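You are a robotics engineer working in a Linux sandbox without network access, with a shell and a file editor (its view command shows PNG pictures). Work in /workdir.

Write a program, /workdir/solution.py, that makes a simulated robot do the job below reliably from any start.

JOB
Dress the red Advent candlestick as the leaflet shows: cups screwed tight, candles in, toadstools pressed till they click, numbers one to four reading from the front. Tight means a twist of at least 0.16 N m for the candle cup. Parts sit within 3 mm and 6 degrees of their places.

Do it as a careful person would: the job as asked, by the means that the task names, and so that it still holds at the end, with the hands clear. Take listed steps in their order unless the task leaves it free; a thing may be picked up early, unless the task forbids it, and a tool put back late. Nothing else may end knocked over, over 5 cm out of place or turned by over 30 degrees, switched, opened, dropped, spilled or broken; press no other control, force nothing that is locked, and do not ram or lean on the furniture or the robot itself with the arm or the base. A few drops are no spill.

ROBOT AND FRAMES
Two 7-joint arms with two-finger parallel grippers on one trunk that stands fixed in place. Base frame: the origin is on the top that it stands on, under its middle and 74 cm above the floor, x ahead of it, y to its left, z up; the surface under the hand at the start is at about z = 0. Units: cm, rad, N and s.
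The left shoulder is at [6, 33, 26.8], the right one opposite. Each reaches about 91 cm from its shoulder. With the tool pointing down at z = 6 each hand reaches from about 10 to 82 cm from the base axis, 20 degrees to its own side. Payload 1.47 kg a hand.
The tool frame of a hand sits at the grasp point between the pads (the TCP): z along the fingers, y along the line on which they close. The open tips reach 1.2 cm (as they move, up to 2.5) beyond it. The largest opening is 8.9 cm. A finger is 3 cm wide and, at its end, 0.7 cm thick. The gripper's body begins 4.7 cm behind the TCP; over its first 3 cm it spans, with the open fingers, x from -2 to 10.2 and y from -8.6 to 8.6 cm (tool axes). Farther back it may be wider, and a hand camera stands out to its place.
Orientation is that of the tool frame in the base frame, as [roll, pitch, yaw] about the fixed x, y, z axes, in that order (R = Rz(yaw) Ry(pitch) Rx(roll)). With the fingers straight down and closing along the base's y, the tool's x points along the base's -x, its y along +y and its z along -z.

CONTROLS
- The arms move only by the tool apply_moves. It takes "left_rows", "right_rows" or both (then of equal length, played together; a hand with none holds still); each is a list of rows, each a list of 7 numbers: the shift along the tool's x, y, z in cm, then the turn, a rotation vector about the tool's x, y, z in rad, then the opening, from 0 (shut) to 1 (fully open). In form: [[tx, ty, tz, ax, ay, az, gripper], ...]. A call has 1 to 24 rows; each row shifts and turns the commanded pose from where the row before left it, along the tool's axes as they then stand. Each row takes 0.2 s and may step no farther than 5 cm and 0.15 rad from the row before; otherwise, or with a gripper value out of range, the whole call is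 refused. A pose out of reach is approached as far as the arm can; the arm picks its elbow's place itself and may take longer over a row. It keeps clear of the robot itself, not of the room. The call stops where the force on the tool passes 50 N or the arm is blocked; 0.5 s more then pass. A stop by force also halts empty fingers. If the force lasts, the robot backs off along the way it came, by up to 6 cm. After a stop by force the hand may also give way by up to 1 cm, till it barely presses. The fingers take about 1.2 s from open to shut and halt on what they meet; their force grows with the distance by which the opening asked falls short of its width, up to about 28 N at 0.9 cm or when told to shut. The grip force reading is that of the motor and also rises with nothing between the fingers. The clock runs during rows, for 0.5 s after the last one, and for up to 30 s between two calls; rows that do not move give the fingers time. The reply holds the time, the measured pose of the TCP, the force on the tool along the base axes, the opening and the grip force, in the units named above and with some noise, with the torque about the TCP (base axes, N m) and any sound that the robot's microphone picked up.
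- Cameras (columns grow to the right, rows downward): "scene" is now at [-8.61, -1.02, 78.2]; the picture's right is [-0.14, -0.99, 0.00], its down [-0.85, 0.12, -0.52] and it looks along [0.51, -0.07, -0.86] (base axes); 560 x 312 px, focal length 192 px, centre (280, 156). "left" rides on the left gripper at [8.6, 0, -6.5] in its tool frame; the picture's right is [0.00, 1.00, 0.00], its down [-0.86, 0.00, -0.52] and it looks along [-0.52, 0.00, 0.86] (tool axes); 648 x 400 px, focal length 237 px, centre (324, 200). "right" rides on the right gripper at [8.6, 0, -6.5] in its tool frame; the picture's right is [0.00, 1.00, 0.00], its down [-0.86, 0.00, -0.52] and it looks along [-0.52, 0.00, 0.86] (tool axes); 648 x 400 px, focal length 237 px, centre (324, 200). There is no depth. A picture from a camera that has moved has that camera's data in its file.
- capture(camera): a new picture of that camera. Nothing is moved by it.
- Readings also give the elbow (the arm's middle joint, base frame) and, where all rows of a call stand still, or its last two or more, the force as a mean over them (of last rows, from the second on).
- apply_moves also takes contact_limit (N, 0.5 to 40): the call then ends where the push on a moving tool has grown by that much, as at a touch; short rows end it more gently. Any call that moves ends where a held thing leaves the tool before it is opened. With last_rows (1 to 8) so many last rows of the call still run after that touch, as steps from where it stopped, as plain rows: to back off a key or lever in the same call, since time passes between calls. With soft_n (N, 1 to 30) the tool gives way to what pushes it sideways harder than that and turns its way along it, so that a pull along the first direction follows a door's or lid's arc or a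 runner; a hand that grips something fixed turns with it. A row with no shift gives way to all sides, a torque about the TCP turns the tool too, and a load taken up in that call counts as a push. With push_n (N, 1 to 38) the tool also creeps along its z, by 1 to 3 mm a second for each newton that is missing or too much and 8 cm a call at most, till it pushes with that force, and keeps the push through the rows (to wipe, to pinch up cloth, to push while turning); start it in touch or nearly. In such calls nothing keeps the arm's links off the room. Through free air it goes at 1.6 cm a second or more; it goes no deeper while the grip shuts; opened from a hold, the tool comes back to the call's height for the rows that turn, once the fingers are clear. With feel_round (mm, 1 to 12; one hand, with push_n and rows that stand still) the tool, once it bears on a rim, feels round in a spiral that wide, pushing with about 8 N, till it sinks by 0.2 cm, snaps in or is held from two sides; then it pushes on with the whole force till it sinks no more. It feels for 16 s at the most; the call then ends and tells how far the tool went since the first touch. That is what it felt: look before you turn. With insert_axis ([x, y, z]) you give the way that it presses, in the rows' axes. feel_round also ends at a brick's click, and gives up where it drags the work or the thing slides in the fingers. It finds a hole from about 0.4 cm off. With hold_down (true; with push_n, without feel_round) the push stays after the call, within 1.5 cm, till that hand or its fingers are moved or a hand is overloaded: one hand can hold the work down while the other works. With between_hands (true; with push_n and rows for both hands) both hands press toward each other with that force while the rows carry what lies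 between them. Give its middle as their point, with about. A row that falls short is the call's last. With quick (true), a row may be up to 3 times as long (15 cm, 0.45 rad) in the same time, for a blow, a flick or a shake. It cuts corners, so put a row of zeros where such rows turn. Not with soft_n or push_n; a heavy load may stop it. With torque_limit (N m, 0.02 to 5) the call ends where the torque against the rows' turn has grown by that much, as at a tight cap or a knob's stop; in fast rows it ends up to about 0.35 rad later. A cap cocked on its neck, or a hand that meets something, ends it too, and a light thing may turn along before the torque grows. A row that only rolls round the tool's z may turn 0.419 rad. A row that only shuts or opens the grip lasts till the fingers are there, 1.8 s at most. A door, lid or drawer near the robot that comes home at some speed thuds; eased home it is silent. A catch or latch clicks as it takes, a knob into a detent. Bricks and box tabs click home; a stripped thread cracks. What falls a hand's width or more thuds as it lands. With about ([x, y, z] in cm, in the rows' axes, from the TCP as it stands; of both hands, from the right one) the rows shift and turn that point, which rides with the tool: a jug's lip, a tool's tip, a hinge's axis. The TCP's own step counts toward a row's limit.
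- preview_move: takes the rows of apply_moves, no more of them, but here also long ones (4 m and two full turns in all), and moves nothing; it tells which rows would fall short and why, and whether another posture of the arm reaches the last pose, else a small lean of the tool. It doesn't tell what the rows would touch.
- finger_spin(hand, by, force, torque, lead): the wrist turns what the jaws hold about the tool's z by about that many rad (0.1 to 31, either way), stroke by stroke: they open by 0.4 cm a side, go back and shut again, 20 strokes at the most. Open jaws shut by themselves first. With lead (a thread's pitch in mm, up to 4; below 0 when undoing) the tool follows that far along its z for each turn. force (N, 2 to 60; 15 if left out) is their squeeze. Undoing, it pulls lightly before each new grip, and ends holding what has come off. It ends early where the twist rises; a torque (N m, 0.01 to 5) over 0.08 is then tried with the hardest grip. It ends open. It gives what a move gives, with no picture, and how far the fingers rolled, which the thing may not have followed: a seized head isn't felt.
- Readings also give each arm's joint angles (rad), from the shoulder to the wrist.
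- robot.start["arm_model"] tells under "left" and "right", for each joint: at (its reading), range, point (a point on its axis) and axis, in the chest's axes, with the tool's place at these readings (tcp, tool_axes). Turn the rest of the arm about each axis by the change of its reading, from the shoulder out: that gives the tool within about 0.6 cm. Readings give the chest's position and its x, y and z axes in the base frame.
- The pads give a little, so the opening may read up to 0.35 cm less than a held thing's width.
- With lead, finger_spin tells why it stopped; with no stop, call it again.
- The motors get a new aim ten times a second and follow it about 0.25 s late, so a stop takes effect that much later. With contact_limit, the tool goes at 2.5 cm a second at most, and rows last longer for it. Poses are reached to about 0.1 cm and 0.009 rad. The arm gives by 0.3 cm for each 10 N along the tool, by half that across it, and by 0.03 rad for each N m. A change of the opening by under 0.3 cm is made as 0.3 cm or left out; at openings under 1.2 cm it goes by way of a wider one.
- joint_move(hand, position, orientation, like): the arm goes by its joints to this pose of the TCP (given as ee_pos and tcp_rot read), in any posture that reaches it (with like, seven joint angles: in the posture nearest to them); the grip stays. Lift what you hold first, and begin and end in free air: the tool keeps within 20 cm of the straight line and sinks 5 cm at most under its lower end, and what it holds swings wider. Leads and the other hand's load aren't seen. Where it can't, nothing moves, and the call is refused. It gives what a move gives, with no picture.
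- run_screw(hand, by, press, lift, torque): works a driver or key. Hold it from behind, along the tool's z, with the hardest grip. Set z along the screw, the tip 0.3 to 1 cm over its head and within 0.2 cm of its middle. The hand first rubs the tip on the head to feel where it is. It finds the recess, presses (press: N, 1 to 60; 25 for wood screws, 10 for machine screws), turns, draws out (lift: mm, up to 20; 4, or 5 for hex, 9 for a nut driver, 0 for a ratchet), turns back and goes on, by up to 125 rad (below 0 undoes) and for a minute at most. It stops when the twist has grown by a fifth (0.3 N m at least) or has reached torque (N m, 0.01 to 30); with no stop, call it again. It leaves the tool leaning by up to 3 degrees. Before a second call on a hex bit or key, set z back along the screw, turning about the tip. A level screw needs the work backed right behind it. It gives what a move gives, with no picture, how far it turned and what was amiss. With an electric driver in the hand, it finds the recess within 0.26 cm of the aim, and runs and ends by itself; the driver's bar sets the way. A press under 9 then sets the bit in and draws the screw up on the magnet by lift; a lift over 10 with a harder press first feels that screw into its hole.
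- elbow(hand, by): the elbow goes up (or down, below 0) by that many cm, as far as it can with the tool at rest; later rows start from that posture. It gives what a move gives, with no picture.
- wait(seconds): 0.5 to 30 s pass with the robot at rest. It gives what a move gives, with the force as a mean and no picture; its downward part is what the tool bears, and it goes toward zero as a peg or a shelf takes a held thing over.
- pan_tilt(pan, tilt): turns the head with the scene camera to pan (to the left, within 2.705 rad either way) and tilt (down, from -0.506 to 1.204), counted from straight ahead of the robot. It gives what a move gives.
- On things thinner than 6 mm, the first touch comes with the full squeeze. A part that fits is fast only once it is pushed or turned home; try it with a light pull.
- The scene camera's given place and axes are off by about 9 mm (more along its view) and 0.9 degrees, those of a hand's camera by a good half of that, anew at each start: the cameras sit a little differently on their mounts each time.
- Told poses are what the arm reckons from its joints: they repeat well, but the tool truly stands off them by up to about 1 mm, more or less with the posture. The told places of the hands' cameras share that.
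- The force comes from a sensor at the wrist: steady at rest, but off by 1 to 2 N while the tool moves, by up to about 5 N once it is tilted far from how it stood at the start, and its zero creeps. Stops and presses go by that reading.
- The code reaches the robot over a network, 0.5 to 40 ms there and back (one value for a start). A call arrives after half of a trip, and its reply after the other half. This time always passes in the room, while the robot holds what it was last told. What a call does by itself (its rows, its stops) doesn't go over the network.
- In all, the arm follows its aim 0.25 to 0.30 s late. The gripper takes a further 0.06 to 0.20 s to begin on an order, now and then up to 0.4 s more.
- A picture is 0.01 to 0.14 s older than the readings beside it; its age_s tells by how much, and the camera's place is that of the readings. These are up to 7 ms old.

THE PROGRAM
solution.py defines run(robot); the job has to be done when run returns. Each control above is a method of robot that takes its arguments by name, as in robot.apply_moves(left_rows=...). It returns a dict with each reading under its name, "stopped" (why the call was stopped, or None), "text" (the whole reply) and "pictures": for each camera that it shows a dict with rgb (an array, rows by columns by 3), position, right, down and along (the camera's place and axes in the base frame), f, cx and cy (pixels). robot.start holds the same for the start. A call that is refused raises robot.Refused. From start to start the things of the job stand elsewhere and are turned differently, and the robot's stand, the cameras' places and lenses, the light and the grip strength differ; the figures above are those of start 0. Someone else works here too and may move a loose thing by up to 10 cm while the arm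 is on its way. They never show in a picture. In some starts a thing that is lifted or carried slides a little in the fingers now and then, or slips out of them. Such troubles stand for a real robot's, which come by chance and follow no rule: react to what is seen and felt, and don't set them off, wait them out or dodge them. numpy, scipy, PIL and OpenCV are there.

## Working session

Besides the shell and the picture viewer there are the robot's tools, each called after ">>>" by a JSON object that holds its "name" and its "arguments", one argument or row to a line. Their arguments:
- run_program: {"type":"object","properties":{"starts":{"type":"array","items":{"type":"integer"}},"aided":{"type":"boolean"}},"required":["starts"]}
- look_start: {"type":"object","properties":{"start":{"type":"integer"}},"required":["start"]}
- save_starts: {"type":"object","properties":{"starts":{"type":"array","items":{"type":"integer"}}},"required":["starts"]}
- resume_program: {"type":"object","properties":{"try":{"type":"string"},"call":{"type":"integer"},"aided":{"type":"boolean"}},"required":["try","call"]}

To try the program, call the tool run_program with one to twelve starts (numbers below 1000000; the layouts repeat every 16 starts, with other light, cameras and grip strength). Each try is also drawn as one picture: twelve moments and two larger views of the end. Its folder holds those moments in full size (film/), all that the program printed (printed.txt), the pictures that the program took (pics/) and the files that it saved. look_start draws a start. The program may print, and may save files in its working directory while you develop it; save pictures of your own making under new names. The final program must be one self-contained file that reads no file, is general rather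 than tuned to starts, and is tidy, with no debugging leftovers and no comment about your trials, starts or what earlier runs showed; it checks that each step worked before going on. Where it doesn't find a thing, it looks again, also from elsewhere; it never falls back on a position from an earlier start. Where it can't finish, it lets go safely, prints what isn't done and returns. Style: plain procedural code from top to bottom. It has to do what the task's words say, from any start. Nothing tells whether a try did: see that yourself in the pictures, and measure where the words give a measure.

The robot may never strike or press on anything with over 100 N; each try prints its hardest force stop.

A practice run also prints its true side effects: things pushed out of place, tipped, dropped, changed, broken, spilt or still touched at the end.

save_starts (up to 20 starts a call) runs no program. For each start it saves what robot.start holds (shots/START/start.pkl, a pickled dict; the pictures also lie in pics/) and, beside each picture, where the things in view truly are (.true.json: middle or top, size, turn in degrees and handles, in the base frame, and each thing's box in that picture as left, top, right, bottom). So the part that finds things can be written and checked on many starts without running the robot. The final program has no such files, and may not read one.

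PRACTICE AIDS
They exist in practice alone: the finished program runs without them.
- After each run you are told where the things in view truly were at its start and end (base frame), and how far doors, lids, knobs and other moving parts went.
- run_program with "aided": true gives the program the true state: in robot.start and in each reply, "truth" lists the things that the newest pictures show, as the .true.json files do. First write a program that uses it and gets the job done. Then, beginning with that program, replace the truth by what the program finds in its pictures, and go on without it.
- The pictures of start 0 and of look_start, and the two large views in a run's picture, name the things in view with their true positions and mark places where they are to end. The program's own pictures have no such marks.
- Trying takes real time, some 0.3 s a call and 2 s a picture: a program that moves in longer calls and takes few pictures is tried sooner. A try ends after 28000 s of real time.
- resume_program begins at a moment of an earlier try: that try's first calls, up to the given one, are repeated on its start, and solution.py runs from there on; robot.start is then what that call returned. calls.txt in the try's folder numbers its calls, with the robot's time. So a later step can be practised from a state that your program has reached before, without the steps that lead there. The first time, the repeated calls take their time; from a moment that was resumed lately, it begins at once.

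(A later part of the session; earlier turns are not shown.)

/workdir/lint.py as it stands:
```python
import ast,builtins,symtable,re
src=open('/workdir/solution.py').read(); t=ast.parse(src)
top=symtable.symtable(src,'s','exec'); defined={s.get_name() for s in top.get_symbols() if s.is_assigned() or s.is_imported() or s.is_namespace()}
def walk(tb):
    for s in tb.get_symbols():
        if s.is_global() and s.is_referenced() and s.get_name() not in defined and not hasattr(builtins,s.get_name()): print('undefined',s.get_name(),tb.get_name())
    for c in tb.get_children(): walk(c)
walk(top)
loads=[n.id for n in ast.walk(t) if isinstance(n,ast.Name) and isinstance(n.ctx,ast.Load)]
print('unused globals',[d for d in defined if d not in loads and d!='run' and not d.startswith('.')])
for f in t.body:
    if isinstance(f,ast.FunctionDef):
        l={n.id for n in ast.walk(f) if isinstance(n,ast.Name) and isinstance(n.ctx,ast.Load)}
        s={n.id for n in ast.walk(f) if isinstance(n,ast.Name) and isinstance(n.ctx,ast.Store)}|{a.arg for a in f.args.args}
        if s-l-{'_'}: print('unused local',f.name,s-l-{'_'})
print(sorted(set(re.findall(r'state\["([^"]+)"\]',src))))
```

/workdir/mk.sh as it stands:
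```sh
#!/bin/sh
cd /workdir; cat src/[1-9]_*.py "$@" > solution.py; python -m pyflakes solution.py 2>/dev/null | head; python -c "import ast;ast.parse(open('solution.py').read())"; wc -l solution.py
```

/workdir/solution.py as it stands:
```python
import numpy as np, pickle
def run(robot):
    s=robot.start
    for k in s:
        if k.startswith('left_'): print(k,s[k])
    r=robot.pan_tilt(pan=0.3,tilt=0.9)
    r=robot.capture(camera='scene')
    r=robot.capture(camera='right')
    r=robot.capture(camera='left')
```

>>> {"name": "resume_program", "arguments": {
  "try": "040_start19",
  "call": 339,
  "aided": true
}}

```text
start 19: the program ran to its end; ended at 450 s after 4 calls; force stops 0; side effects: advent cup is still touched; picture: runs/041_start19/film.png
truly, at the start (base frame, cm): candle trough middle [20.7, -7.2, 3.1], turned -75.0 degrees; advent candle middle [39.9, 20.7, 6.9], turned -92.0 degrees; advent candle middle [40.1, 29.2, 6.9], turned -92.0 degrees; advent candle middle [47.4, 20.5, 6.9], turned -92.0 degrees; advent candle middle [47.6, 29.0, 6.9], turned -92.0 degrees; number one sign middle [30.0, -38.5, 4.2], turned -92.0 degrees; number two sign middle [22.8, -29.8, 4.2], turned -92.0 degrees; number three sign middle [22.5, -38.2, 4.2], turned -92.0 degrees; number four sign middle [30.3, -30.0, 4.2], turned -92.0 degrees; candle cup middle [24.4, 21.2, 2.8], turned -92.0 degrees; candle cup middle [25.9, 31.2, 2.8], turned 0.0 degrees; candle cup middle [31.3, 19.2, 2.8], turned 148.0 degrees; candle cup middle [32.1, 29.5, 2.8], turned -92.0 degrees; wooden toadstool middle [38.8, -27.3, 3.6], turned -92.0 degrees; wooden toadstool middle [38.6, -34.3, 3.6], turned -92.0 degrees; wooden toadstool middle [38.4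, -41.3, 3.6], turned -92.0 degrees
truly, at the end (base frame, cm): candle trough middle [20.7, -7.2, 3.1], turned -76.0 degrees; advent candle middle [39.9, 20.7, 6.9], turned -92.0 degrees; advent candle middle [40.1, 29.2, 6.9], turned -92.0 degrees; advent candle middle [47.4, 20.5, 6.9], turned -92.0 degrees; number one sign middle [30.0, -38.5, 4.2], turned -92.0 degrees; number two sign middle [22.8, -29.8, 4.2], turned -92.0 degrees; number three sign middle [22.5, -38.2, 4.2], turned -92.0 degrees; number four sign middle [30.3, -30.0, 4.2], turned -92.0 degrees; candle cup middle [23.2, -10.8, 10.2], turned -20.0 degrees; candle cup middle [21.6, -2.6, 6.3], turned -75.0 degrees; candle cup middle [28.4, 14.4, 2.8], turned 133.0 degrees; candle cup middle [32.3, 21.7, 2.8], turned 6.0 degrees; wooden toadstool middle [38.8, -27.3, 3.6], turned -92.0 degrees; wooden toadstool middle [38.6, -34.3, 3.6], turned -92.0 degrees; wooden toadstool middle [38.4, -41.3, 3.6], turned -92.0 degrees; black craft board middle [36.1, -4.7, 1.6], turned -92.0 degrees
left_ee_pos [25.36, -10.28, 10.59]
left_tcp_rot [3.14, 0.794, 0.243]
left_contact_force [-0.6, 0.3, -1.0]
left_moment [-0.01, -0.12, 0.06]
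left_opening 3.92
left_grip_force 27.9
left_joint angles [0.367, 1.255, 1.047, 1.145, 2.92, -1.344, -1.785]
left_elbow [31.09, 18.49, 33.41]
```

```bash
cd /workdir && ls runs/041_start19/pics runs/041_start19/film; cat runs/041_start19/printed.txt
```

```text
runs/041_start19/film:
00_0s.png
01_23s.png
02_50s.png
03_78s.png
04_110s.png
05_141s.png
06_165s.png
07_207s.png
08_260s.png
09_324s.png
10_400s.png
11_450s.png

runs/041_start19/pics:
383_scene.json
383_scene.png
384_right.json
384_right.png
385_left.json
385_left.png
left_ee_pos [25.36, -10.28, 10.59]
left_tcp_rot [3.14, 0.794, 0.243]
left_contact_force [-0.6, 0.3, -1.0]
left_moment [-0.01, -0.12, 0.06]
left_opening 3.92
left_grip_force 27.9
left_joint angles [0.367, 1.255, 1.047, 1.145, 2.92, -1.344, -1.785]
left_elbow [31.09, 18.49, 33.41]
```

View /workdir/runs/041_start19/film.png

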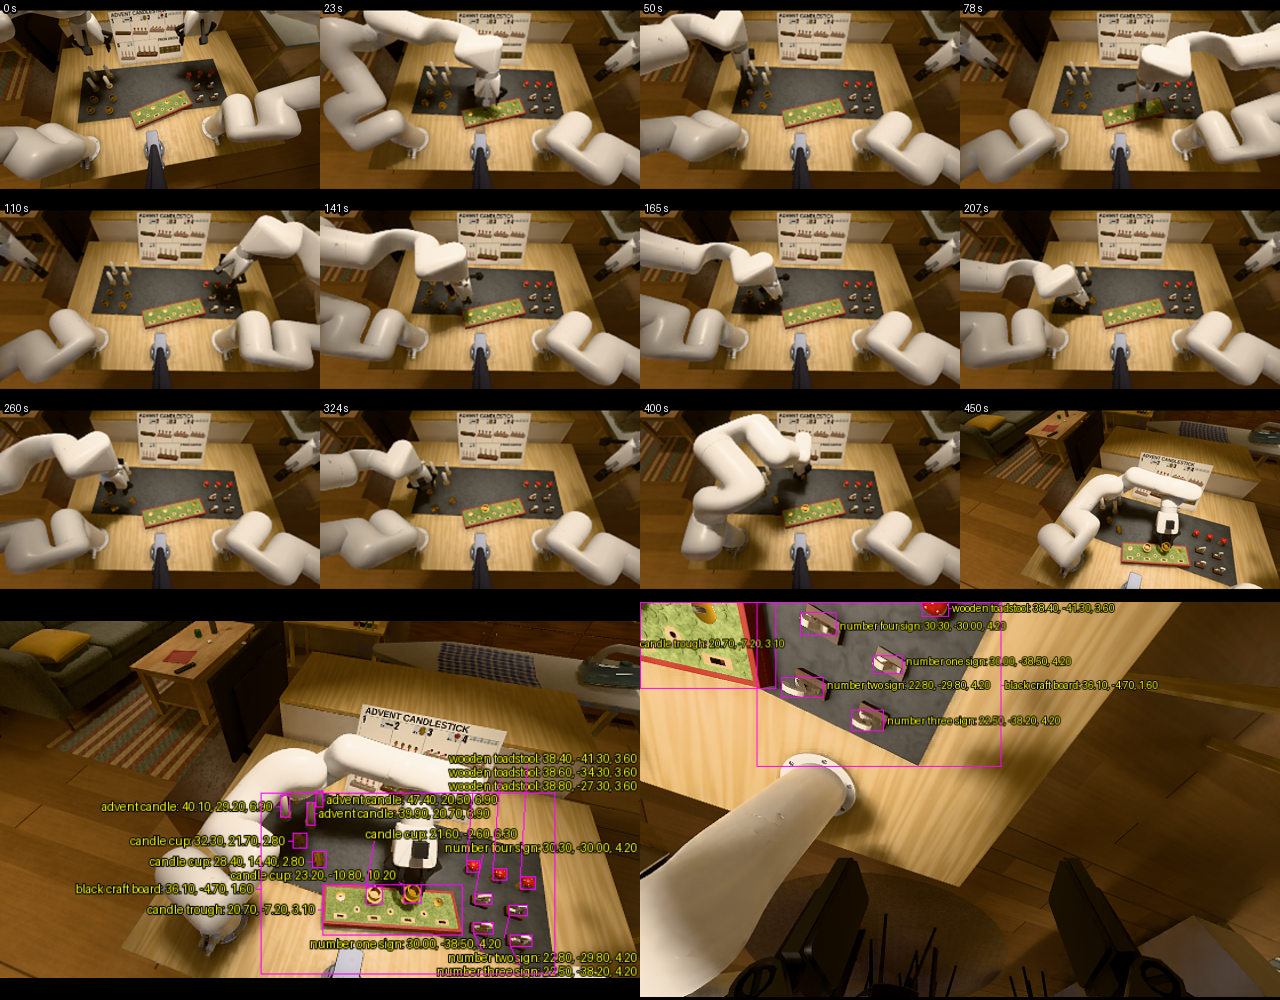

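```bash
cd /workdir && ./mk.sh && cp solution.py solution_042.py && python lint.py
```

```text
1463 solution.py
unused globals []
['aim', 'board', 'clicked', 'failed_grasps', 'holders', 'laid_down', 'load', 'loose', 'mount', 'opening', 'out_of_reach', 'parked', 'placed', 'reading', 'refuted', 'robot', 'trough']
```

>>> {"name": "run_program", "arguments": {
  "starts": [128,129,130,131,132,133,134,135,136,137,138,139]
}}

```text
start 128: the program ran to its end; ended at 1276 s after 635 calls; force stops 0; side effects: none; picture: runs/042_start128/film.png
truly, at the start (base frame, cm): candle trough middle [33.5, -8.0, 3.1], turned 135.0 degrees; advent candle middle [40.0, 18.5, 6.9], turned -90.0 degrees; advent candle middle [40.0, 27.0, 6.9], turned -90.0 degrees; advent candle middle [47.5, 18.5, 6.9], turned -90.0 degrees; advent candle middle [47.5, 27.0, 6.9], turned -90.0 degrees; number one sign middle [32.0, -41.0, 4.2], turned -90.0 degrees; number two sign middle [24.5, -32.5, 4.2], turned -90.0 degrees; number three sign middle [24.5, -41.0, 4.2], turned -90.0 degrees; number four sign middle [32.0, -32.5, 4.2], turned -90.0 degrees; candle cup middle [22.6, 19.2, 2.8], turned -105.0 degrees; candle cup middle [24.5, 27.0, 2.8], turned -90.0 degrees; candle cup middle [31.7, 20.3, 2.8], turned -16.0 degrees; candle cup middle [32.0, 27.0, 2.8], turned -90.0 degrees; wooden toadstool middle [40.5, -29.5, 3.6], turned -90.0 degrees; wooden toadstool middle [40.5, -36.5, 3.6], turned -90.0 degrees; wooden toadstool middle [37.0, -45.9, 2.4], turned -142.0 degrees
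truly, at the end (base frame, cm): candle trough middle [33.4, -7.9, 3.1], turned 135.0 degrees; advent candle middle [40.9, -18.3, 11.7], turned -120.0 degrees; advent candle middle [29.1, -6.3, 11.7], turned -135.0 degrees; advent candle middle [35.0, -12.3, 11.7], turned -135.0 degrees; advent candle middle [23.1, -0.4, 11.7], turned -135.0 degrees; number one sign middle [44.5, -14.8, 6.0], turned 135.0 degrees; number two sign middle [38.6, -8.8, 6.0], turned 135.0 degrees; number three sign middle [32.6, -2.8, 6.0], turned 135.0 degrees; number four sign middle [26.7, 3.1, 6.0], turned 135.0 degrees; candle cup middle [35.0, -12.3, 6.0], turned -113.0 degrees; candle cup middle [29.1, -6.3, 6.0], turned -129.0 degrees; candle cup middle [40.9, -18.3, 6.0], turned -24.0 degrees; candle cup middle [23.2, -0.4, 6.0], turned -177.0 degrees; wooden toadstool middle [40.2, -13.0, 5.4], turned -105.0 degrees; wooden toadstool middle [34.3, -7.1, 5.4], turned -105.0 degrees; wooden toadstool middle [28.4, -1.1, 5.5], turned 117.0 degrees
The candlestick is dressed.

start 129: the program ran to its end; ended at 1358 s after 694 calls; force stops 0; side effects: none; picture: runs/042_start129/film.png
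truly, at the start (base frame, cm): candle trough middle [33.6, 8.9, 3.1], turned 123.0 degrees; advent candle middle [39.6, 29.9, 6.9], turned -90.0 degrees; advent candle middle [39.5, 38.4, 6.9], turned -90.0 degrees; advent candle middle [47.1, 29.9, 6.9], turned -90.0 degrees; advent candle middle [47.0, 38.4, 6.9], turned -90.0 degrees; number one sign middle [32.0, -29.7, 4.2], turned -90.0 degrees; number two sign middle [24.4, -21.2, 4.2], turned -90.0 degrees; number three sign middle [24.5, -29.7, 4.2], turned -90.0 degrees; number four sign middle [31.9, -21.2, 4.2], turned -90.0 degrees; candle cup middle [24.1, 29.8, 2.8], turned -90.0 degrees; candle cup middle [24.6, 36.5, 2.8], turned -117.0 degrees; candle cup middle [31.6, 29.8, 2.8], turned -90.0 degrees; candle cup middle [31.5, 38.3, 2.8], turned -90.0 degrees; wooden toadstool middle [40.4, -18.1, 3.6], turned -90.0 degrees; wooden toadstool middle [41.1, -23.3, 2.4], turned 148.0 degrees; wooden toadstool middle [40.5, -32.1, 3.6], turned -90.0 degrees
truly, at the end (base frame, cm): candle trough middle [33.4, 9.0, 3.1], turned 124.0 degrees; advent candle middle [38.8, -2.6, 11.7], turned -131.0 degrees; advent candle middle [29.4, 11.4, 11.7], turned -145.0 degrees; advent candle middle [34.1, 4.5, 11.7], turned -131.0 degrees; advent candle middle [24.7, 18.4, 11.7], turned -131.0 degrees; number one sign middle [42.9, 0.3, 6.0], turned 124.0 degrees; number two sign middle [38.3, 7.2, 6.0], turned 124.0 degrees; number three sign middle [33.6, 14.2, 6.0], turned 124.0 degrees; number four sign middle [28.9, 21.2, 6.0], turned 124.0 degrees; candle cup middle [34.1, 4.4, 6.0], turned -125.0 degrees; candle cup middle [29.4, 11.4, 6.0], turned -165.0 degrees; candle cup middle [38.8, -2.5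, 6.0], turned -94.0 degrees; candle cup middle [24.7, 18.4, 6.0], turned -172.0 degrees; wooden toadstool middle [39.1, 2.7, 5.5], turned -26.0 degrees; wooden toadstool middle [29.7, 16.7, 5.5], turned 78.0 degrees; wooden toadstool middle [34.4, 9.7, 5.4], turned 34.0 degrees
The candlestick is dressed.

start 130: the program ran to its end; ended at 1355 s after 709 calls; force stops 0; side effects: none; picture: runs/042_start130/film.png
truly, at the start (base frame, cm): candle trough middle [19.9, 0.2, 3.1], turned -101.0 degrees; advent candle middle [39.2, 30.0, 6.9], turned -90.0 degrees; advent candle middle [39.2, 38.5, 6.9], turned -90.0 degrees; advent candle middle [46.7, 30.0, 6.9], turned -90.0 degrees; advent candle middle [46.7, 38.5, 6.9], turned -90.0 degrees; number one sign middle [31.4, -29.5, 4.2], turned -90.0 degrees; number two sign middle [23.9, -21.0, 4.2], turned -90.0 degrees; number three sign middle [23.9, -29.5, 4.2], turned -90.0 degrees; number four sign middle [31.4, -21.0, 4.2], turned -90.0 degrees; candle cup middle [23.7, 30.0, 2.8], turned -90.0 degrees; candle cup middle [23.7, 38.5, 2.8], turned -90.0 degrees; candle cup middle [31.2, 30.0, 2.8], turned -90.0 degrees; candle cup middle [30.5, 36.9, 2.8], turned -95.0 degrees; wooden toadstool middle [39.9, -18.0, 3.6], turned -90.0 degrees; wooden toadstool middle [39.9, -25.0, 3.6], turned -90.0 degrees; wooden toadstool middle [39.9, -32.0, 3.6], turned -90.0 degrees
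truly, at the end (base frame, cm): candle trough middle [20.0, 0.2, 3.1], turned -100.0 degrees; advent candle middle [24.3, 12.2, 11.7], turned -145.0 degrees; advent candle middle [21.2, -4.3, 11.7], turned -175.0 degrees; advent candle middle [22.7, 3.9, 11.7], turned -145.0 degrees; advent candle middle [19.7, -12.6, 11.7], turned -175.0 degrees; number one sign middle [19.3, 13.1, 6.0], turned -100.0 degrees; number two sign middle [17.8, 4.8, 6.0], turned -100.0 degrees; number three sign middle [16.3, -3.4, 6.0], turned -101.0 degrees; number four sign middle [14.8, -11.7, 6.0], turned -100.0 degrees; candle cup middle [24.3, 12.2, 6.0], turned -108.0 degrees; candle cup middle [21.3, -4.3, 6.0], turned -170.0 degrees; candle cup middle [22.8, 3.9, 6.0], turned -109.0 degrees; candle cup middle [19.7, -12.6, 6.0], turned 158.0 degrees; wooden toadstool middle [20.4, 8.7, 5.5], turned -70.0 degrees; wooden toadstool middle [18.9, 0.4, 5.5], turned -25.0 degrees; wooden toadstool middle [17.3, -7.9, 5.4], turned -10.0 degrees
The candlestick is dressed.

start 131: the program ran to its end; ended at 1259 s after 670 calls; force stops 1, the hardest at 50 N; side effects: none; picture: runs/042_start131/film.png
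truly, at the start (base frame, cm): candle trough middle [20.7, -7.2, 3.1], turned -75.0 degrees; advent candle middle [39.9, 20.7, 6.9], turned -92.0 degrees; advent candle middle [40.1, 29.2, 6.9], turned -92.0 degrees; advent candle middle [47.4, 20.5, 6.9], turned -92.0 degrees; advent candle middle [47.6, 29.0, 6.9], turned -92.0 degrees; number one sign middle [30.0, -38.5, 4.2], turned -92.0 degrees; number two sign middle [22.8, -29.8, 4.2], turned -92.0 degrees; number three sign middle [22.5, -38.2, 4.2], turned -92.0 degrees; number four sign middle [30.3, -30.0, 4.2], turned -92.0 degrees; candle cup middle [24.4, 21.2, 2.8], turned -92.0 degrees; candle cup middle [25.9, 31.2, 2.8], turned 0.0 degrees; candle cup middle [31.3, 19.2, 2.8], turned 148.0 degrees; candle cup middle [32.1, 29.5, 2.8], turned -92.0 degrees; wooden toadstool middle [38.8, -27.3, 3.6], turned -92.0 degrees; wooden toadstool middle [38.6, -34.3, 3.6], turned -92.0 degrees; wooden toadstool middle [38.4, -41.3, 3.6], turned -92.0 degrees
truly, at the end (base frame, cm): candle trough middle [20.8, -7.1, 3.1], turned -76.0 degrees; advent candle middle [19.6, 5.6, 11.7], turned -137.0 degrees; advent candle middle [23.8, -10.7, 11.7], turned -159.0 degrees; advent candle middle [21.7, -2.5, 11.7], turned -138.0 degrees; advent candle middle [25.9, -18.8, 11.7], turned -168.0 degrees; number one sign middle [14.7, 4.4, 6.0], turned -75.0 degrees; number two sign middle [16.8, -3.8, 6.0], turned -76.0 degrees; number three sign middle [18.9, -11.9, 6.0], turned -76.0 degrees; number four sign middle [21.0, -20.0, 6.0], turned -75.0 degrees; candle cup middle [21.7, -2.5, 6.0], turned -116.0 degrees; candle cup middle [23.8, -10.6, 6.0], turned -23.0 degrees; candle cup middle [19.6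, 5.6, 6.0], turned 104.0 degrees; candle cup middle [25.9, -18.8, 6.0], turned 170.0 degrees; wooden toadstool middle [17.5, 0.8, 5.4], turned 0.0 degrees; wooden toadstool middle [19.6, -7.4, 5.5], turned 43.0 degrees; wooden toadstool middle [21.7, -15.5, 5.4], turned 42.0 degrees
The candlestick is dressed.

start 132: the program ran to its end; ended at 1293 s after 641 calls; force stops 0; side effects: none; picture: runs/042_start132/film.png
truly, at the start (base frame, cm): candle trough middle [28.9, -0.3, 2.9], turned -176.0 degrees; advent candle middle [38.7, 27.2, 6.9], turned -90.0 degrees; advent candle middle [38.7, 35.7, 6.9], turned -90.0 degrees; advent candle middle [46.2, 27.2, 6.9], turned -90.0 degrees; advent candle middle [46.2, 35.7, 6.9], turned -90.0 degrees; number one sign middle [30.6, -32.3, 4.2], turned -90.0 degrees; number two sign middle [23.2, -23.7, 4.2], turned -90.0 degrees; number three sign middle [23.1, -32.2, 4.2], turned -90.0 degrees; number four sign middle [30.7, -23.8, 4.2], turned -90.0 degrees; candle cup middle [24.7, 28.9, 2.8], turned 6.0 degrees; candle cup middle [23.2, 35.8, 2.8], turned -90.0 degrees; candle cup middle [30.7, 27.2, 2.8], turned -90.0 degrees; candle cup middle [30.7, 35.7, 2.8], turned -90.0 degrees; wooden toadstool middle [36.3, -20.2, 2.4], turned -99.0 degrees; wooden toadstool middle [39.1, -27.8, 3.6], turned -90.0 degrees; wooden toadstool middle [39.1, -34.8, 3.6], turned -90.0 degrees
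truly, at the end (base frame, cm): candle trough middle [28.8, -0.2, 2.9], turned -176.0 degrees; advent candle middle [41.5, -1.4, 11.7], turned -117.0 degrees; advent candle middle [24.6, -2.5, 11.5], turned -146.0 degrees; advent candle middle [33.0, -1.9, 11.6], turned -132.0 degrees; advent candle middle [16.3, -3.0, 11.5], turned -161.0 degrees; number two sign middle [32.7, 3.1, 5.9], turned -176.0 degrees; number three sign middle [24.4, 2.6, 5.8], turned -177.0 degrees; number four sign middle [16.0, 2.0, 5.7], turned -177.0 degrees; candle cup middle [33.1, -1.9, 5.9], turned -29.0 degrees; candle cup middle [24.7, -2.4, 5.9], turned -155.0 degrees; candle cup middle [41.5, -1.4, 6.0], turned -95.0 degrees; candle cup middle [16.3, -3.0, 5.8], turned 174.0 degrees; wooden toadstool middle [20.3, 0.5, 5.3], turned 169.0 degrees; wooden toadstool middle [37.1, 1.5, 5.5], turned -101.0 degrees; wooden toadstool middle [28.7, 1.0, 5.4], turned -87.0 degrees
The candlestick is dressed.

start 133: the program ran to its end; ended at 1521 s after 823 calls; force stops 0; side effects: none; picture: runs/042_start133/film.png
truly, at the start (base frame, cm): candle trough middle [18.8, 5.3, 3.1], turned 77.0 degrees; advent candle middle [39.8, 28.9, 6.9], turned -93.0 degrees; advent candle middle [40.2, 37.4, 6.9], turned -93.0 degrees; advent candle middle [47.3, 28.5, 6.9], turned -93.0 degrees; advent candle middle [47.7, 37.0, 6.9], turned -93.0 degrees; number one sign middle [29.0, -30.2, 4.2], turned -93.0 degrees; number two sign middle [21.9, -21.3, 4.2], turned -93.0 degrees; number three sign middle [21.5, -29.8, 4.2], turned -93.0 degrees; number four sign middle [29.4, -21.7, 4.2], turned -93.0 degrees; candle cup middle [24.3, 29.6, 2.8], turned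 -93.0 degrees; candle cup middle [24.7, 38.1, 2.8], turned -93.0 degrees; candle cup middle [31.5, 27.4, 2.8], turned 117.0 degrees; candle cup middle [33.4, 36.8, 2.8], turned 105.0 degrees; wooden toadstool middle [38.0, -19.1, 3.6], turned -93.0 degrees; wooden toadstool middle [37.7, -26.1, 3.6], turned -93.0 degrees; wooden toadstool middle [37.4, -33.1, 3.6], turned -93.0 degrees
truly, at the end (base frame, cm): candle trough middle [21.1, 4.8, 3.1], turned 77.0 degrees; advent candle middle [15.6, -7.0, 11.3], turned -165.0 degrees; advent candle middle [19.5, 9.3, 11.6], turned -151.0 degrees; advent candle middle [17.5, 1.2, 11.5], turned -162.0 degrees; advent candle middle [21.4, 17.5, 11.8], turned -135.0 degrees; number one sign middle [20.9, -8.1, 6.0], turned 77.0 degrees; number two sign middle [22.8, 0.0, 6.2], turned 77.0 degrees; number three sign middle [24.8, 8.2, 6.3], turned 77.0 degrees; number four sign middle [26.7, 16.4, 6.5], turned 77.0 degrees; candle cup middle [16.0, -7.0, 5.7], turned -158.0 degrees; candle cup middle [19.9, 9.3, 6.0], turned -158.0 degrees; candle cup middle [18.0, 1.2, 5.8], turned 107.0 degrees; candle cup middle [21.9, 17.5, 6.1], turned 26.0 degrees; wooden toadstool middle [20.2, -3.7, 5.5], turned -76.0 degrees; wooden toadstool middle [22.1, 4.5, 5.6], turned -29.0 degrees; wooden toadstool middle [24.0, 12.7, 5.7], turned -16.0 degrees
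The candlestick is dressed.

start 134: the program ran to its end; ended at 1347 s after 698 calls; force stops 0; side effects: none; picture: runs/042_start134/film.png
truly, at the start (base frame, cm): candle trough middle [31.0, 5.7, 3.1], turned -73.0 degrees; advent candle middle [39.6, 29.0, 6.9], turned -91.0 degrees; advent candle middle [39.7, 37.5, 6.9], turned -91.0 degrees; advent candle middle [47.1, 28.9, 6.9], turned -91.0 degrees; advent candle middle [47.2, 37.4, 6.9], turned -91.0 degrees; number one sign middle [30.9, -30.4, 4.2], turned -91.0 degrees; number two sign middle [23.5, -21.8, 4.2], turned -91.0 degrees; number three sign middle [23.4, -30.3, 4.2], turned -91.0 degrees; number four sign middle [31.0, -21.9, 4.2], turned -91.0 degrees; candle cup middle [24.1, 29.2, 2.8], turned -91.0 degrees; candle cup middle [24.7, 36.9, 2.8], turned 124.0 degrees; candle cup middle [31.6, 29.1, 2.8], turned -91.0 degrees; candle cup middle [31.7, 37.6, 2.8], turned -91.0 degrees; wooden toadstool middle [39.6, -19.0, 3.6], turned -91.0 degrees; wooden toadstool middle [39.7, -23.6, 2.4], turned -4.0 degrees; wooden toadstool middle [39.4, -33.0, 3.6], turned -91.0 degrees
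truly, at the end (base frame, cm): candle trough middle [31.0, 6.0, 3.1], turned -72.0 degrees; advent candle middle [29.1, 18.5, 11.7], turned -125.0 degrees; advent candle middle [34.2, 2.6, 11.7], turned -148.0 degrees; advent candle middle [31.7, 10.6, 11.7], turned -134.0 degrees; advent candle middle [36.7, -5.5, 11.7], turned -160.0 degrees; number one sign middle [24.4, 17.1, 6.0], turned -72.0 degrees; number two sign middle [26.9, 9.0, 6.0], turned -72.0 degrees; number three sign middle [29.5, 1.1, 6.0], turned -72.0 degrees; number four sign middle [32.0, -7.0, 6.0], turned -72.0 degrees; candle cup middle [29.2, 18.6, 6.0], turned -95.0 degrees; candle cup middle [34.2, 2.6, 6.0], turned 74.0 degrees; candle cup middle [31.7, 10.6, 6.0], turned -82.0 degrees; candle cup middle [36.7, -5.5, 6.0], turned -173.0 degrees; wooden toadstool middle [27.4, 13.6, 5.4], turned -58.0 degrees; wooden toadstool middle [32.4, -2.4, 5.5], turned 79.0 degrees; wooden toadstool middle [29.9, 5.6, 5.4], turned 17.0 degrees
The candlestick is dressed.

start 135: the program ran to its end; ended at 1257 s after 647 calls; force stops 0; side effects: none; picture: runs/042_start135/film.png
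truly, at the start (base frame, cm): candle trough middle [31.8, 0.3, 3.1], turned -20.0 degrees; advent candle middle [39.9, 30.8, 6.9], turned -91.0 degrees; advent candle middle [40.1, 39.3, 6.9], turned -91.0 degrees; advent candle middle [47.4, 30.7, 6.9], turned -91.0 degrees; advent candle middle [47.6, 39.2, 6.9], turned -91.0 degrees; number one sign middle [30.9, -28.5, 4.2], turned -91.0 degrees; number two sign middle [23.6, -19.9, 4.2], turned -91.0 degrees; number three sign middle [23.4, -28.4, 4.2], turned -91.0 degrees; number four sign middle [31.1, -20.0, 4.2], turned -91.0 degrees; candle cup middle [24.4, 31.1, 2.8], turned -91.0 degrees; candle cup middle [24.6, 39.6, 2.8], turned -91.0 degrees; candle cup middle [33.6, 29.3, 2.8], turned 33.0 degrees; candle cup middle [31.6, 38.4, 2.8], turned -158.0 degrees; wooden toadstool middle [39.6, -17.2, 3.6], turned -91.0 degrees; wooden toadstool middle [39.5, -24.2, 3.6], turned -91.0 degrees; wooden toadstool middle [39.4, -31.2, 3.6], turned -91.0 degrees
truly, at the end (base frame, cm): candle trough middle [31.8, 0.5, 3.1], turned -19.0 degrees; advent candle middle [20.6, 6.5, 11.7], turned -155.0 degrees; advent candle middle [36.4, 1.0, 11.7], turned -155.0 degrees; advent candle middle [28.6, 3.8, 11.7], turned -141.0 degrees; advent candle middle [44.4, -1.8, 11.7], turned -140.0 degrees; number one sign middle [19.0, 1.8, 6.0], turned -19.0 degrees; number two sign middle [26.9, -1.0, 6.0], turned -19.0 degrees; number three sign middle [34.8, -3.7, 6.0], turned -19.0 degrees; number four sign middle [42.7, -6.6, 6.0], turned -19.0 degrees; candle cup middle [20.6, 6.5, 6.0], turned -148.0 degrees; candle cup middle [44.4, -1.8, 6.0], turned -153.0 degrees; candle cup middle [28.5, 3.7, 6.0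], turned 125.0 degrees; candle cup middle [36.5, 1.0, 6.0], turned 115.0 degrees; wooden toadstool middle [23.5, 2.1, 5.4], turned -170.0 degrees; wooden toadstool middle [31.4, -0.7, 5.4], turned -155.0 degrees; wooden toadstool middle [39.4, -3.4, 5.5], turned -110.0 degrees
The candlestick is dressed.

start 136: the program ran to its end; ended at 1610 s after 918 calls; force stops 0; side effects: none; picture: runs/042_start136/film.png
truly, at the start (base frame, cm): candle trough middle [25.2, -1.8, 3.1], turned -102.0 degrees; advent candle middle [39.3, 24.2, 6.9], turned -91.0 degrees; advent candle middle [39.4, 32.7, 6.9], turned -91.0 degrees; advent candle middle [46.8, 24.1, 6.9], turned -91.0 degrees; advent candle middle [46.9, 32.6, 6.9], turned -91.0 degrees; number one sign middle [30.6, -35.2, 4.2], turned -91.0 degrees; number two sign middle [23.2, -26.6, 4.2], turned -91.0 degrees; number three sign middle [23.1, -35.1, 4.2], turned -91.0 degrees; number four sign middle [30.7, -26.7, 4.2], turned -91.0 degrees; candle cup middle [23.8, 24.4, 2.8], turned -91.0 degrees; candle cup middle [23.9, 32.9, 2.8], turned -91.0 degrees; candle cup middle [31.3, 24.3, 2.8], turned -91.0 degrees; candle cup middle [32.6, 33.0, 2.8], turned 80.0 degrees; wooden toadstool middle [39.2, -23.8, 3.6], turned -91.0 degrees; wooden toadstool middle [40.7, -29.2, 2.4], turned -26.0 degrees; wooden toadstool middle [40.3, -35.8, 2.1], turned 96.0 degrees
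truly, at the end (base frame, cm): candle trough middle [25.2, -1.8, 3.1], turned -102.0 degrees; advent candle middle [29.8, 10.1, 11.7], turned -118.0 degrees; advent candle middle [26.2, -6.3, 11.7], turned -148.0 degrees; advent candle middle [28.0, 1.9, 11.7], turned -133.0 degrees; advent candle middle [24.5, -14.6, 11.7], turned -163.0 degrees; number one sign middle [24.9, 11.1, 6.0], turned -102.0 degrees; number two sign middle [23.1, 2.9, 6.0], turned -102.0 degrees; number three sign middle [21.4, -5.3, 6.0], turned -102.0 degrees; number four sign middle [19.6, -13.5, 6.0], turned -102.0 degrees; candle cup middle [29.8, 10.1, 6.0], turned -102.0 degrees; candle cup middle [26.3, -6.3, 6.0], turned -111.0 degrees; candle cup middle [28.0, 1.9, 6.0], turned -97.0 degrees; candle cup middle [24.5, -14.5, 6.0], turned -15.0 degrees; wooden toadstool middle [25.8, 6.7, 5.4], turned -73.0 degrees; wooden toadstool middle [24.0, -1.6, 5.5], turned -178.0 degrees; wooden toadstool middle [22.3, -9.8, 5.4], turned -131.0 degrees
The candlestick is dressed.

start 137: the program ran to its end; ended at 2815 s after 1924 calls; force stops 0; side effects: none; picture: runs/042_start137/film.png
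truly, at the start (base frame, cm): candle trough middle [26.8, 6.2, 2.9], turned 152.0 degrees; advent candle middle [39.3, 30.8, 6.9], turned -89.0 degrees; advent candle middle [39.1, 39.3, 6.9], turned -89.0 degrees; advent candle middle [46.8, 31.0, 6.9], turned -89.0 degrees; advent candle middle [46.6, 39.5, 6.9], turned -89.0 degrees; number one sign middle [32.6, -28.8, 4.2], turned -89.0 degrees; number two sign middle [24.9, -20.5, 4.2], turned -89.0 degrees; number three sign middle [25.1, -29.0, 4.2], turned -89.0 degrees; number four sign middle [32.4, -20.3, 4.2], turned -89.0 degrees; candle cup middle [23.3, 29.1, 2.8], turned 149.0 degrees; candle cup middle [31.3, 30.7, 2.8], turned -89.0 degrees; candle cup middle [32.2, 37.3, 2.8], turned 77.0 degrees; wooden toadstool middle [40.8, -17.1, 3.6], turned -89.0 degrees; wooden toadstool middle [41.0, -24.1, 3.6], turned -89.0 degrees; wooden toadstool middle [38.4, -30.8, 2.4], turned -93.0 degrees; black craft board middle [36.9, 5.3, 1.6], turned -89.0 degrees
truly, at the end (base frame, cm): candle trough middle [27.1, 6.8, 2.9], turned 150.0 degrees; advent candle middle [39.3, 30.9, 6.9], turned -89.0 degrees; advent candle middle [39.1, 39.4, 6.9], turned -89.0 degrees; advent candle middle [46.8, 31.0, 6.9], turned -89.0 degrees; advent candle middle [46.6, 39.5, 6.9], turned -89.0 degrees; number one sign middle [39.5, 3.2, 6.0], turned 150.0 degrees; number two sign middle [32.2, 7.4, 5.9], turned 150.0 degrees; number three sign middle [30.9, 14.1, 1.2], turned -134.0 degrees; number four sign middle [33.5, -11.4, 4.0], turned 53.0 degrees; candle cup middle [37.0, -1.2, 6.0], turned 127.0 degrees; candle cup middle [22.4, 7.2, 5.9], turned -64.0 degrees; candle cup middle [29.7, 3.0, 5.9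], turned -127.0 degrees; candle cup middle [15.1, 11.3, 5.8], turned 25.0 degrees; wooden toadstool middle [34.9, 3.7, 5.5], turned -178.0 degrees; wooden toadstool middle [27.6, 7.9, 5.4], turned 45.0 degrees; wooden toadstool middle [20.3, 12.0, 5.3], turned 135.0 degrees
Stopped: the number four does not go home
Not done: number four, candle, candle, candle, candle

start 138: the program ran to its end; ended at 1243 s after 655 calls; force stops 0; side effects: none; picture: runs/042_start138/film.png
truly, at the start (base frame, cm): candle trough middle [32.5, 4.9, 3.1], turned -137.0 degrees; advent candle middle [39.7, 28.8, 6.9], turned -91.0 degrees; advent candle middle [39.8, 37.3, 6.9], turned -91.0 degrees; advent candle middle [47.2, 28.7, 6.9], turned -91.0 degrees; advent candle middle [47.3, 37.2, 6.9], turned -91.0 degrees; number one sign middle [31.1, -30.6, 4.2], turned -91.0 degrees; number two sign middle [23.7, -22.0, 4.2], turned -91.0 degrees; number three sign middle [23.6, -30.5, 4.2], turned -91.0 degrees; number four sign middle [31.2, -22.1, 4.2], turned -91.0 degrees; candle cup middle [24.2, 29.0, 2.8], turned -91.0 degrees; candle cup middle [24.3, 37.5, 2.8], turned -91.0 degrees; candle cup middle [31.7, 28.9, 2.8], turned -91.0 degrees; candle cup middle [31.8, 37.4, 2.8], turned -91.0 degrees; wooden toadstool middle [39.7, -19.2, 3.6], turned -91.0 degrees; wooden toadstool middle [39.7, -26.2, 3.6], turned -91.0 degrees; wooden toadstool middle [39.6, -33.2, 3.6], turned -91.0 degrees
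truly, at the end (base frame, cm): candle trough middle [32.4, 5.1, 3.1], turned -136.0 degrees; advent candle middle [42.9, 12.4, 11.7], turned -123.0 degrees; advent candle middle [30.8, 0.8, 11.7], turned -137.0 degrees; advent candle middle [36.8, 6.6, 11.7], turned -137.0 degrees; advent candle middle [24.7, -5.1, 11.7], turned -152.0 degrees; number one sign middle [39.4, 16.0, 6.0], turned -136.0 degrees; number two sign middle [33.4, 10.2, 6.0], turned -136.0 degrees; number three sign middle [27.3, 4.4, 6.0], turned -136.0 degrees; number four sign middle [21.2, -1.5, 6.0], turned -136.0 degrees; candle cup middle [36.8, 6.6, 6.0], turned -129.0 degrees; candle cup middle [24.7, -5.1, 6.0], turned -161.0 degrees; candle cup middle [42.9, 12.4, 6.0], turned -70.0 degrees; candle cup middle [30.8, 0.8, 6.0], turned -160.0 degrees; wooden toadstool middle [37.6, 11.8, 5.4], turned -120.0 degrees; wooden toadstool middle [31.6, 6.0, 5.5], turned -61.0 degrees; wooden toadstool middle [25.5, 0.2, 5.5], turned -47.0 degrees
The candlestick is dressed.

start 139: the program ran to its end; ended at 1729 s after 1050 calls; force stops 0; side effects: none; picture: runs/042_start139/film.png
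truly, at the start (base frame, cm): candle trough middle [26.0, -3.9, 2.9], turned 163.0 degrees; advent candle middle [40.0, 28.5, 6.9], turned -90.0 degrees; advent candle middle [40.0, 37.0, 6.9], turned -90.0 degrees; advent candle middle [47.5, 28.5, 6.9], turned -90.0 degrees; advent candle middle [47.5, 37.0, 6.9], turned -90.0 degrees; number one sign middle [32.0, -31.0, 4.2], turned -90.0 degrees; number two sign middle [24.5, -22.5, 4.2], turned -90.0 degrees; number three sign middle [24.5, -31.0, 4.2], turned -90.0 degrees; number four sign middle [32.0, -22.5, 4.2], turned -90.0 degrees; candle cup middle [24.5, 28.5, 2.8], turned -90.0 degrees; candle cup middle [25.7, 35.4, 2.8], turned 148.0 degrees; candle cup middle [33.6, 28.4, 2.8], turned -130.0 degrees; candle cup middle [33.8, 35.9, 2.8], turned 100.0 degrees; wooden toadstool middle [40.5, -19.5, 3.6], turned -90.0 degrees; wooden toadstool middle [38.5, -22.1, 2.4], turned 114.0 degrees; wooden toadstool middle [40.5, -33.5, 3.6], turned -90.0 degrees
truly, at the end (base frame, cm): candle trough middle [26.1, -3.1, 2.9], turned 160.0 degrees; advent candle middle [37.2, -9.2, 11.7], turned -125.0 degrees; advent candle middle [21.3, -3.6, 11.5], turned -154.0 degrees; advent candle middle [29.3, -6.5, 11.6], turned -155.0 degrees; advent candle middle [13.5, -0.8, 11.4], turned -170.0 degrees; number two sign middle [31.1, -1.7, 5.9], turned 161.0 degrees; number three sign middle [23.1, 1.1, 5.8], turned 161.0 degrees; number four sign middle [15.2, 4.0, 5.7], turned 160.0 degrees; candle cup middle [37.3, -9.3, 6.0], turned -117.0 degrees; candle cup middle [29.4, -6.4, 5.9], turned 91.0 degrees; candle cup middle [21.4, -3.6, 5.8], turned -174.0 degrees; candle cup middle [13.5, -0.7,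 5.8], turned -16.0 degrees; wooden toadstool middle [34.4, -4.8, 5.4], turned -170.0 degrees; wooden toadstool middle [18.6, 0.8, 5.3], turned 40.0 degrees; wooden toadstool middle [26.5, -2.0, 5.3], turned -110.0 degrees
The candlestick is dressed.
```

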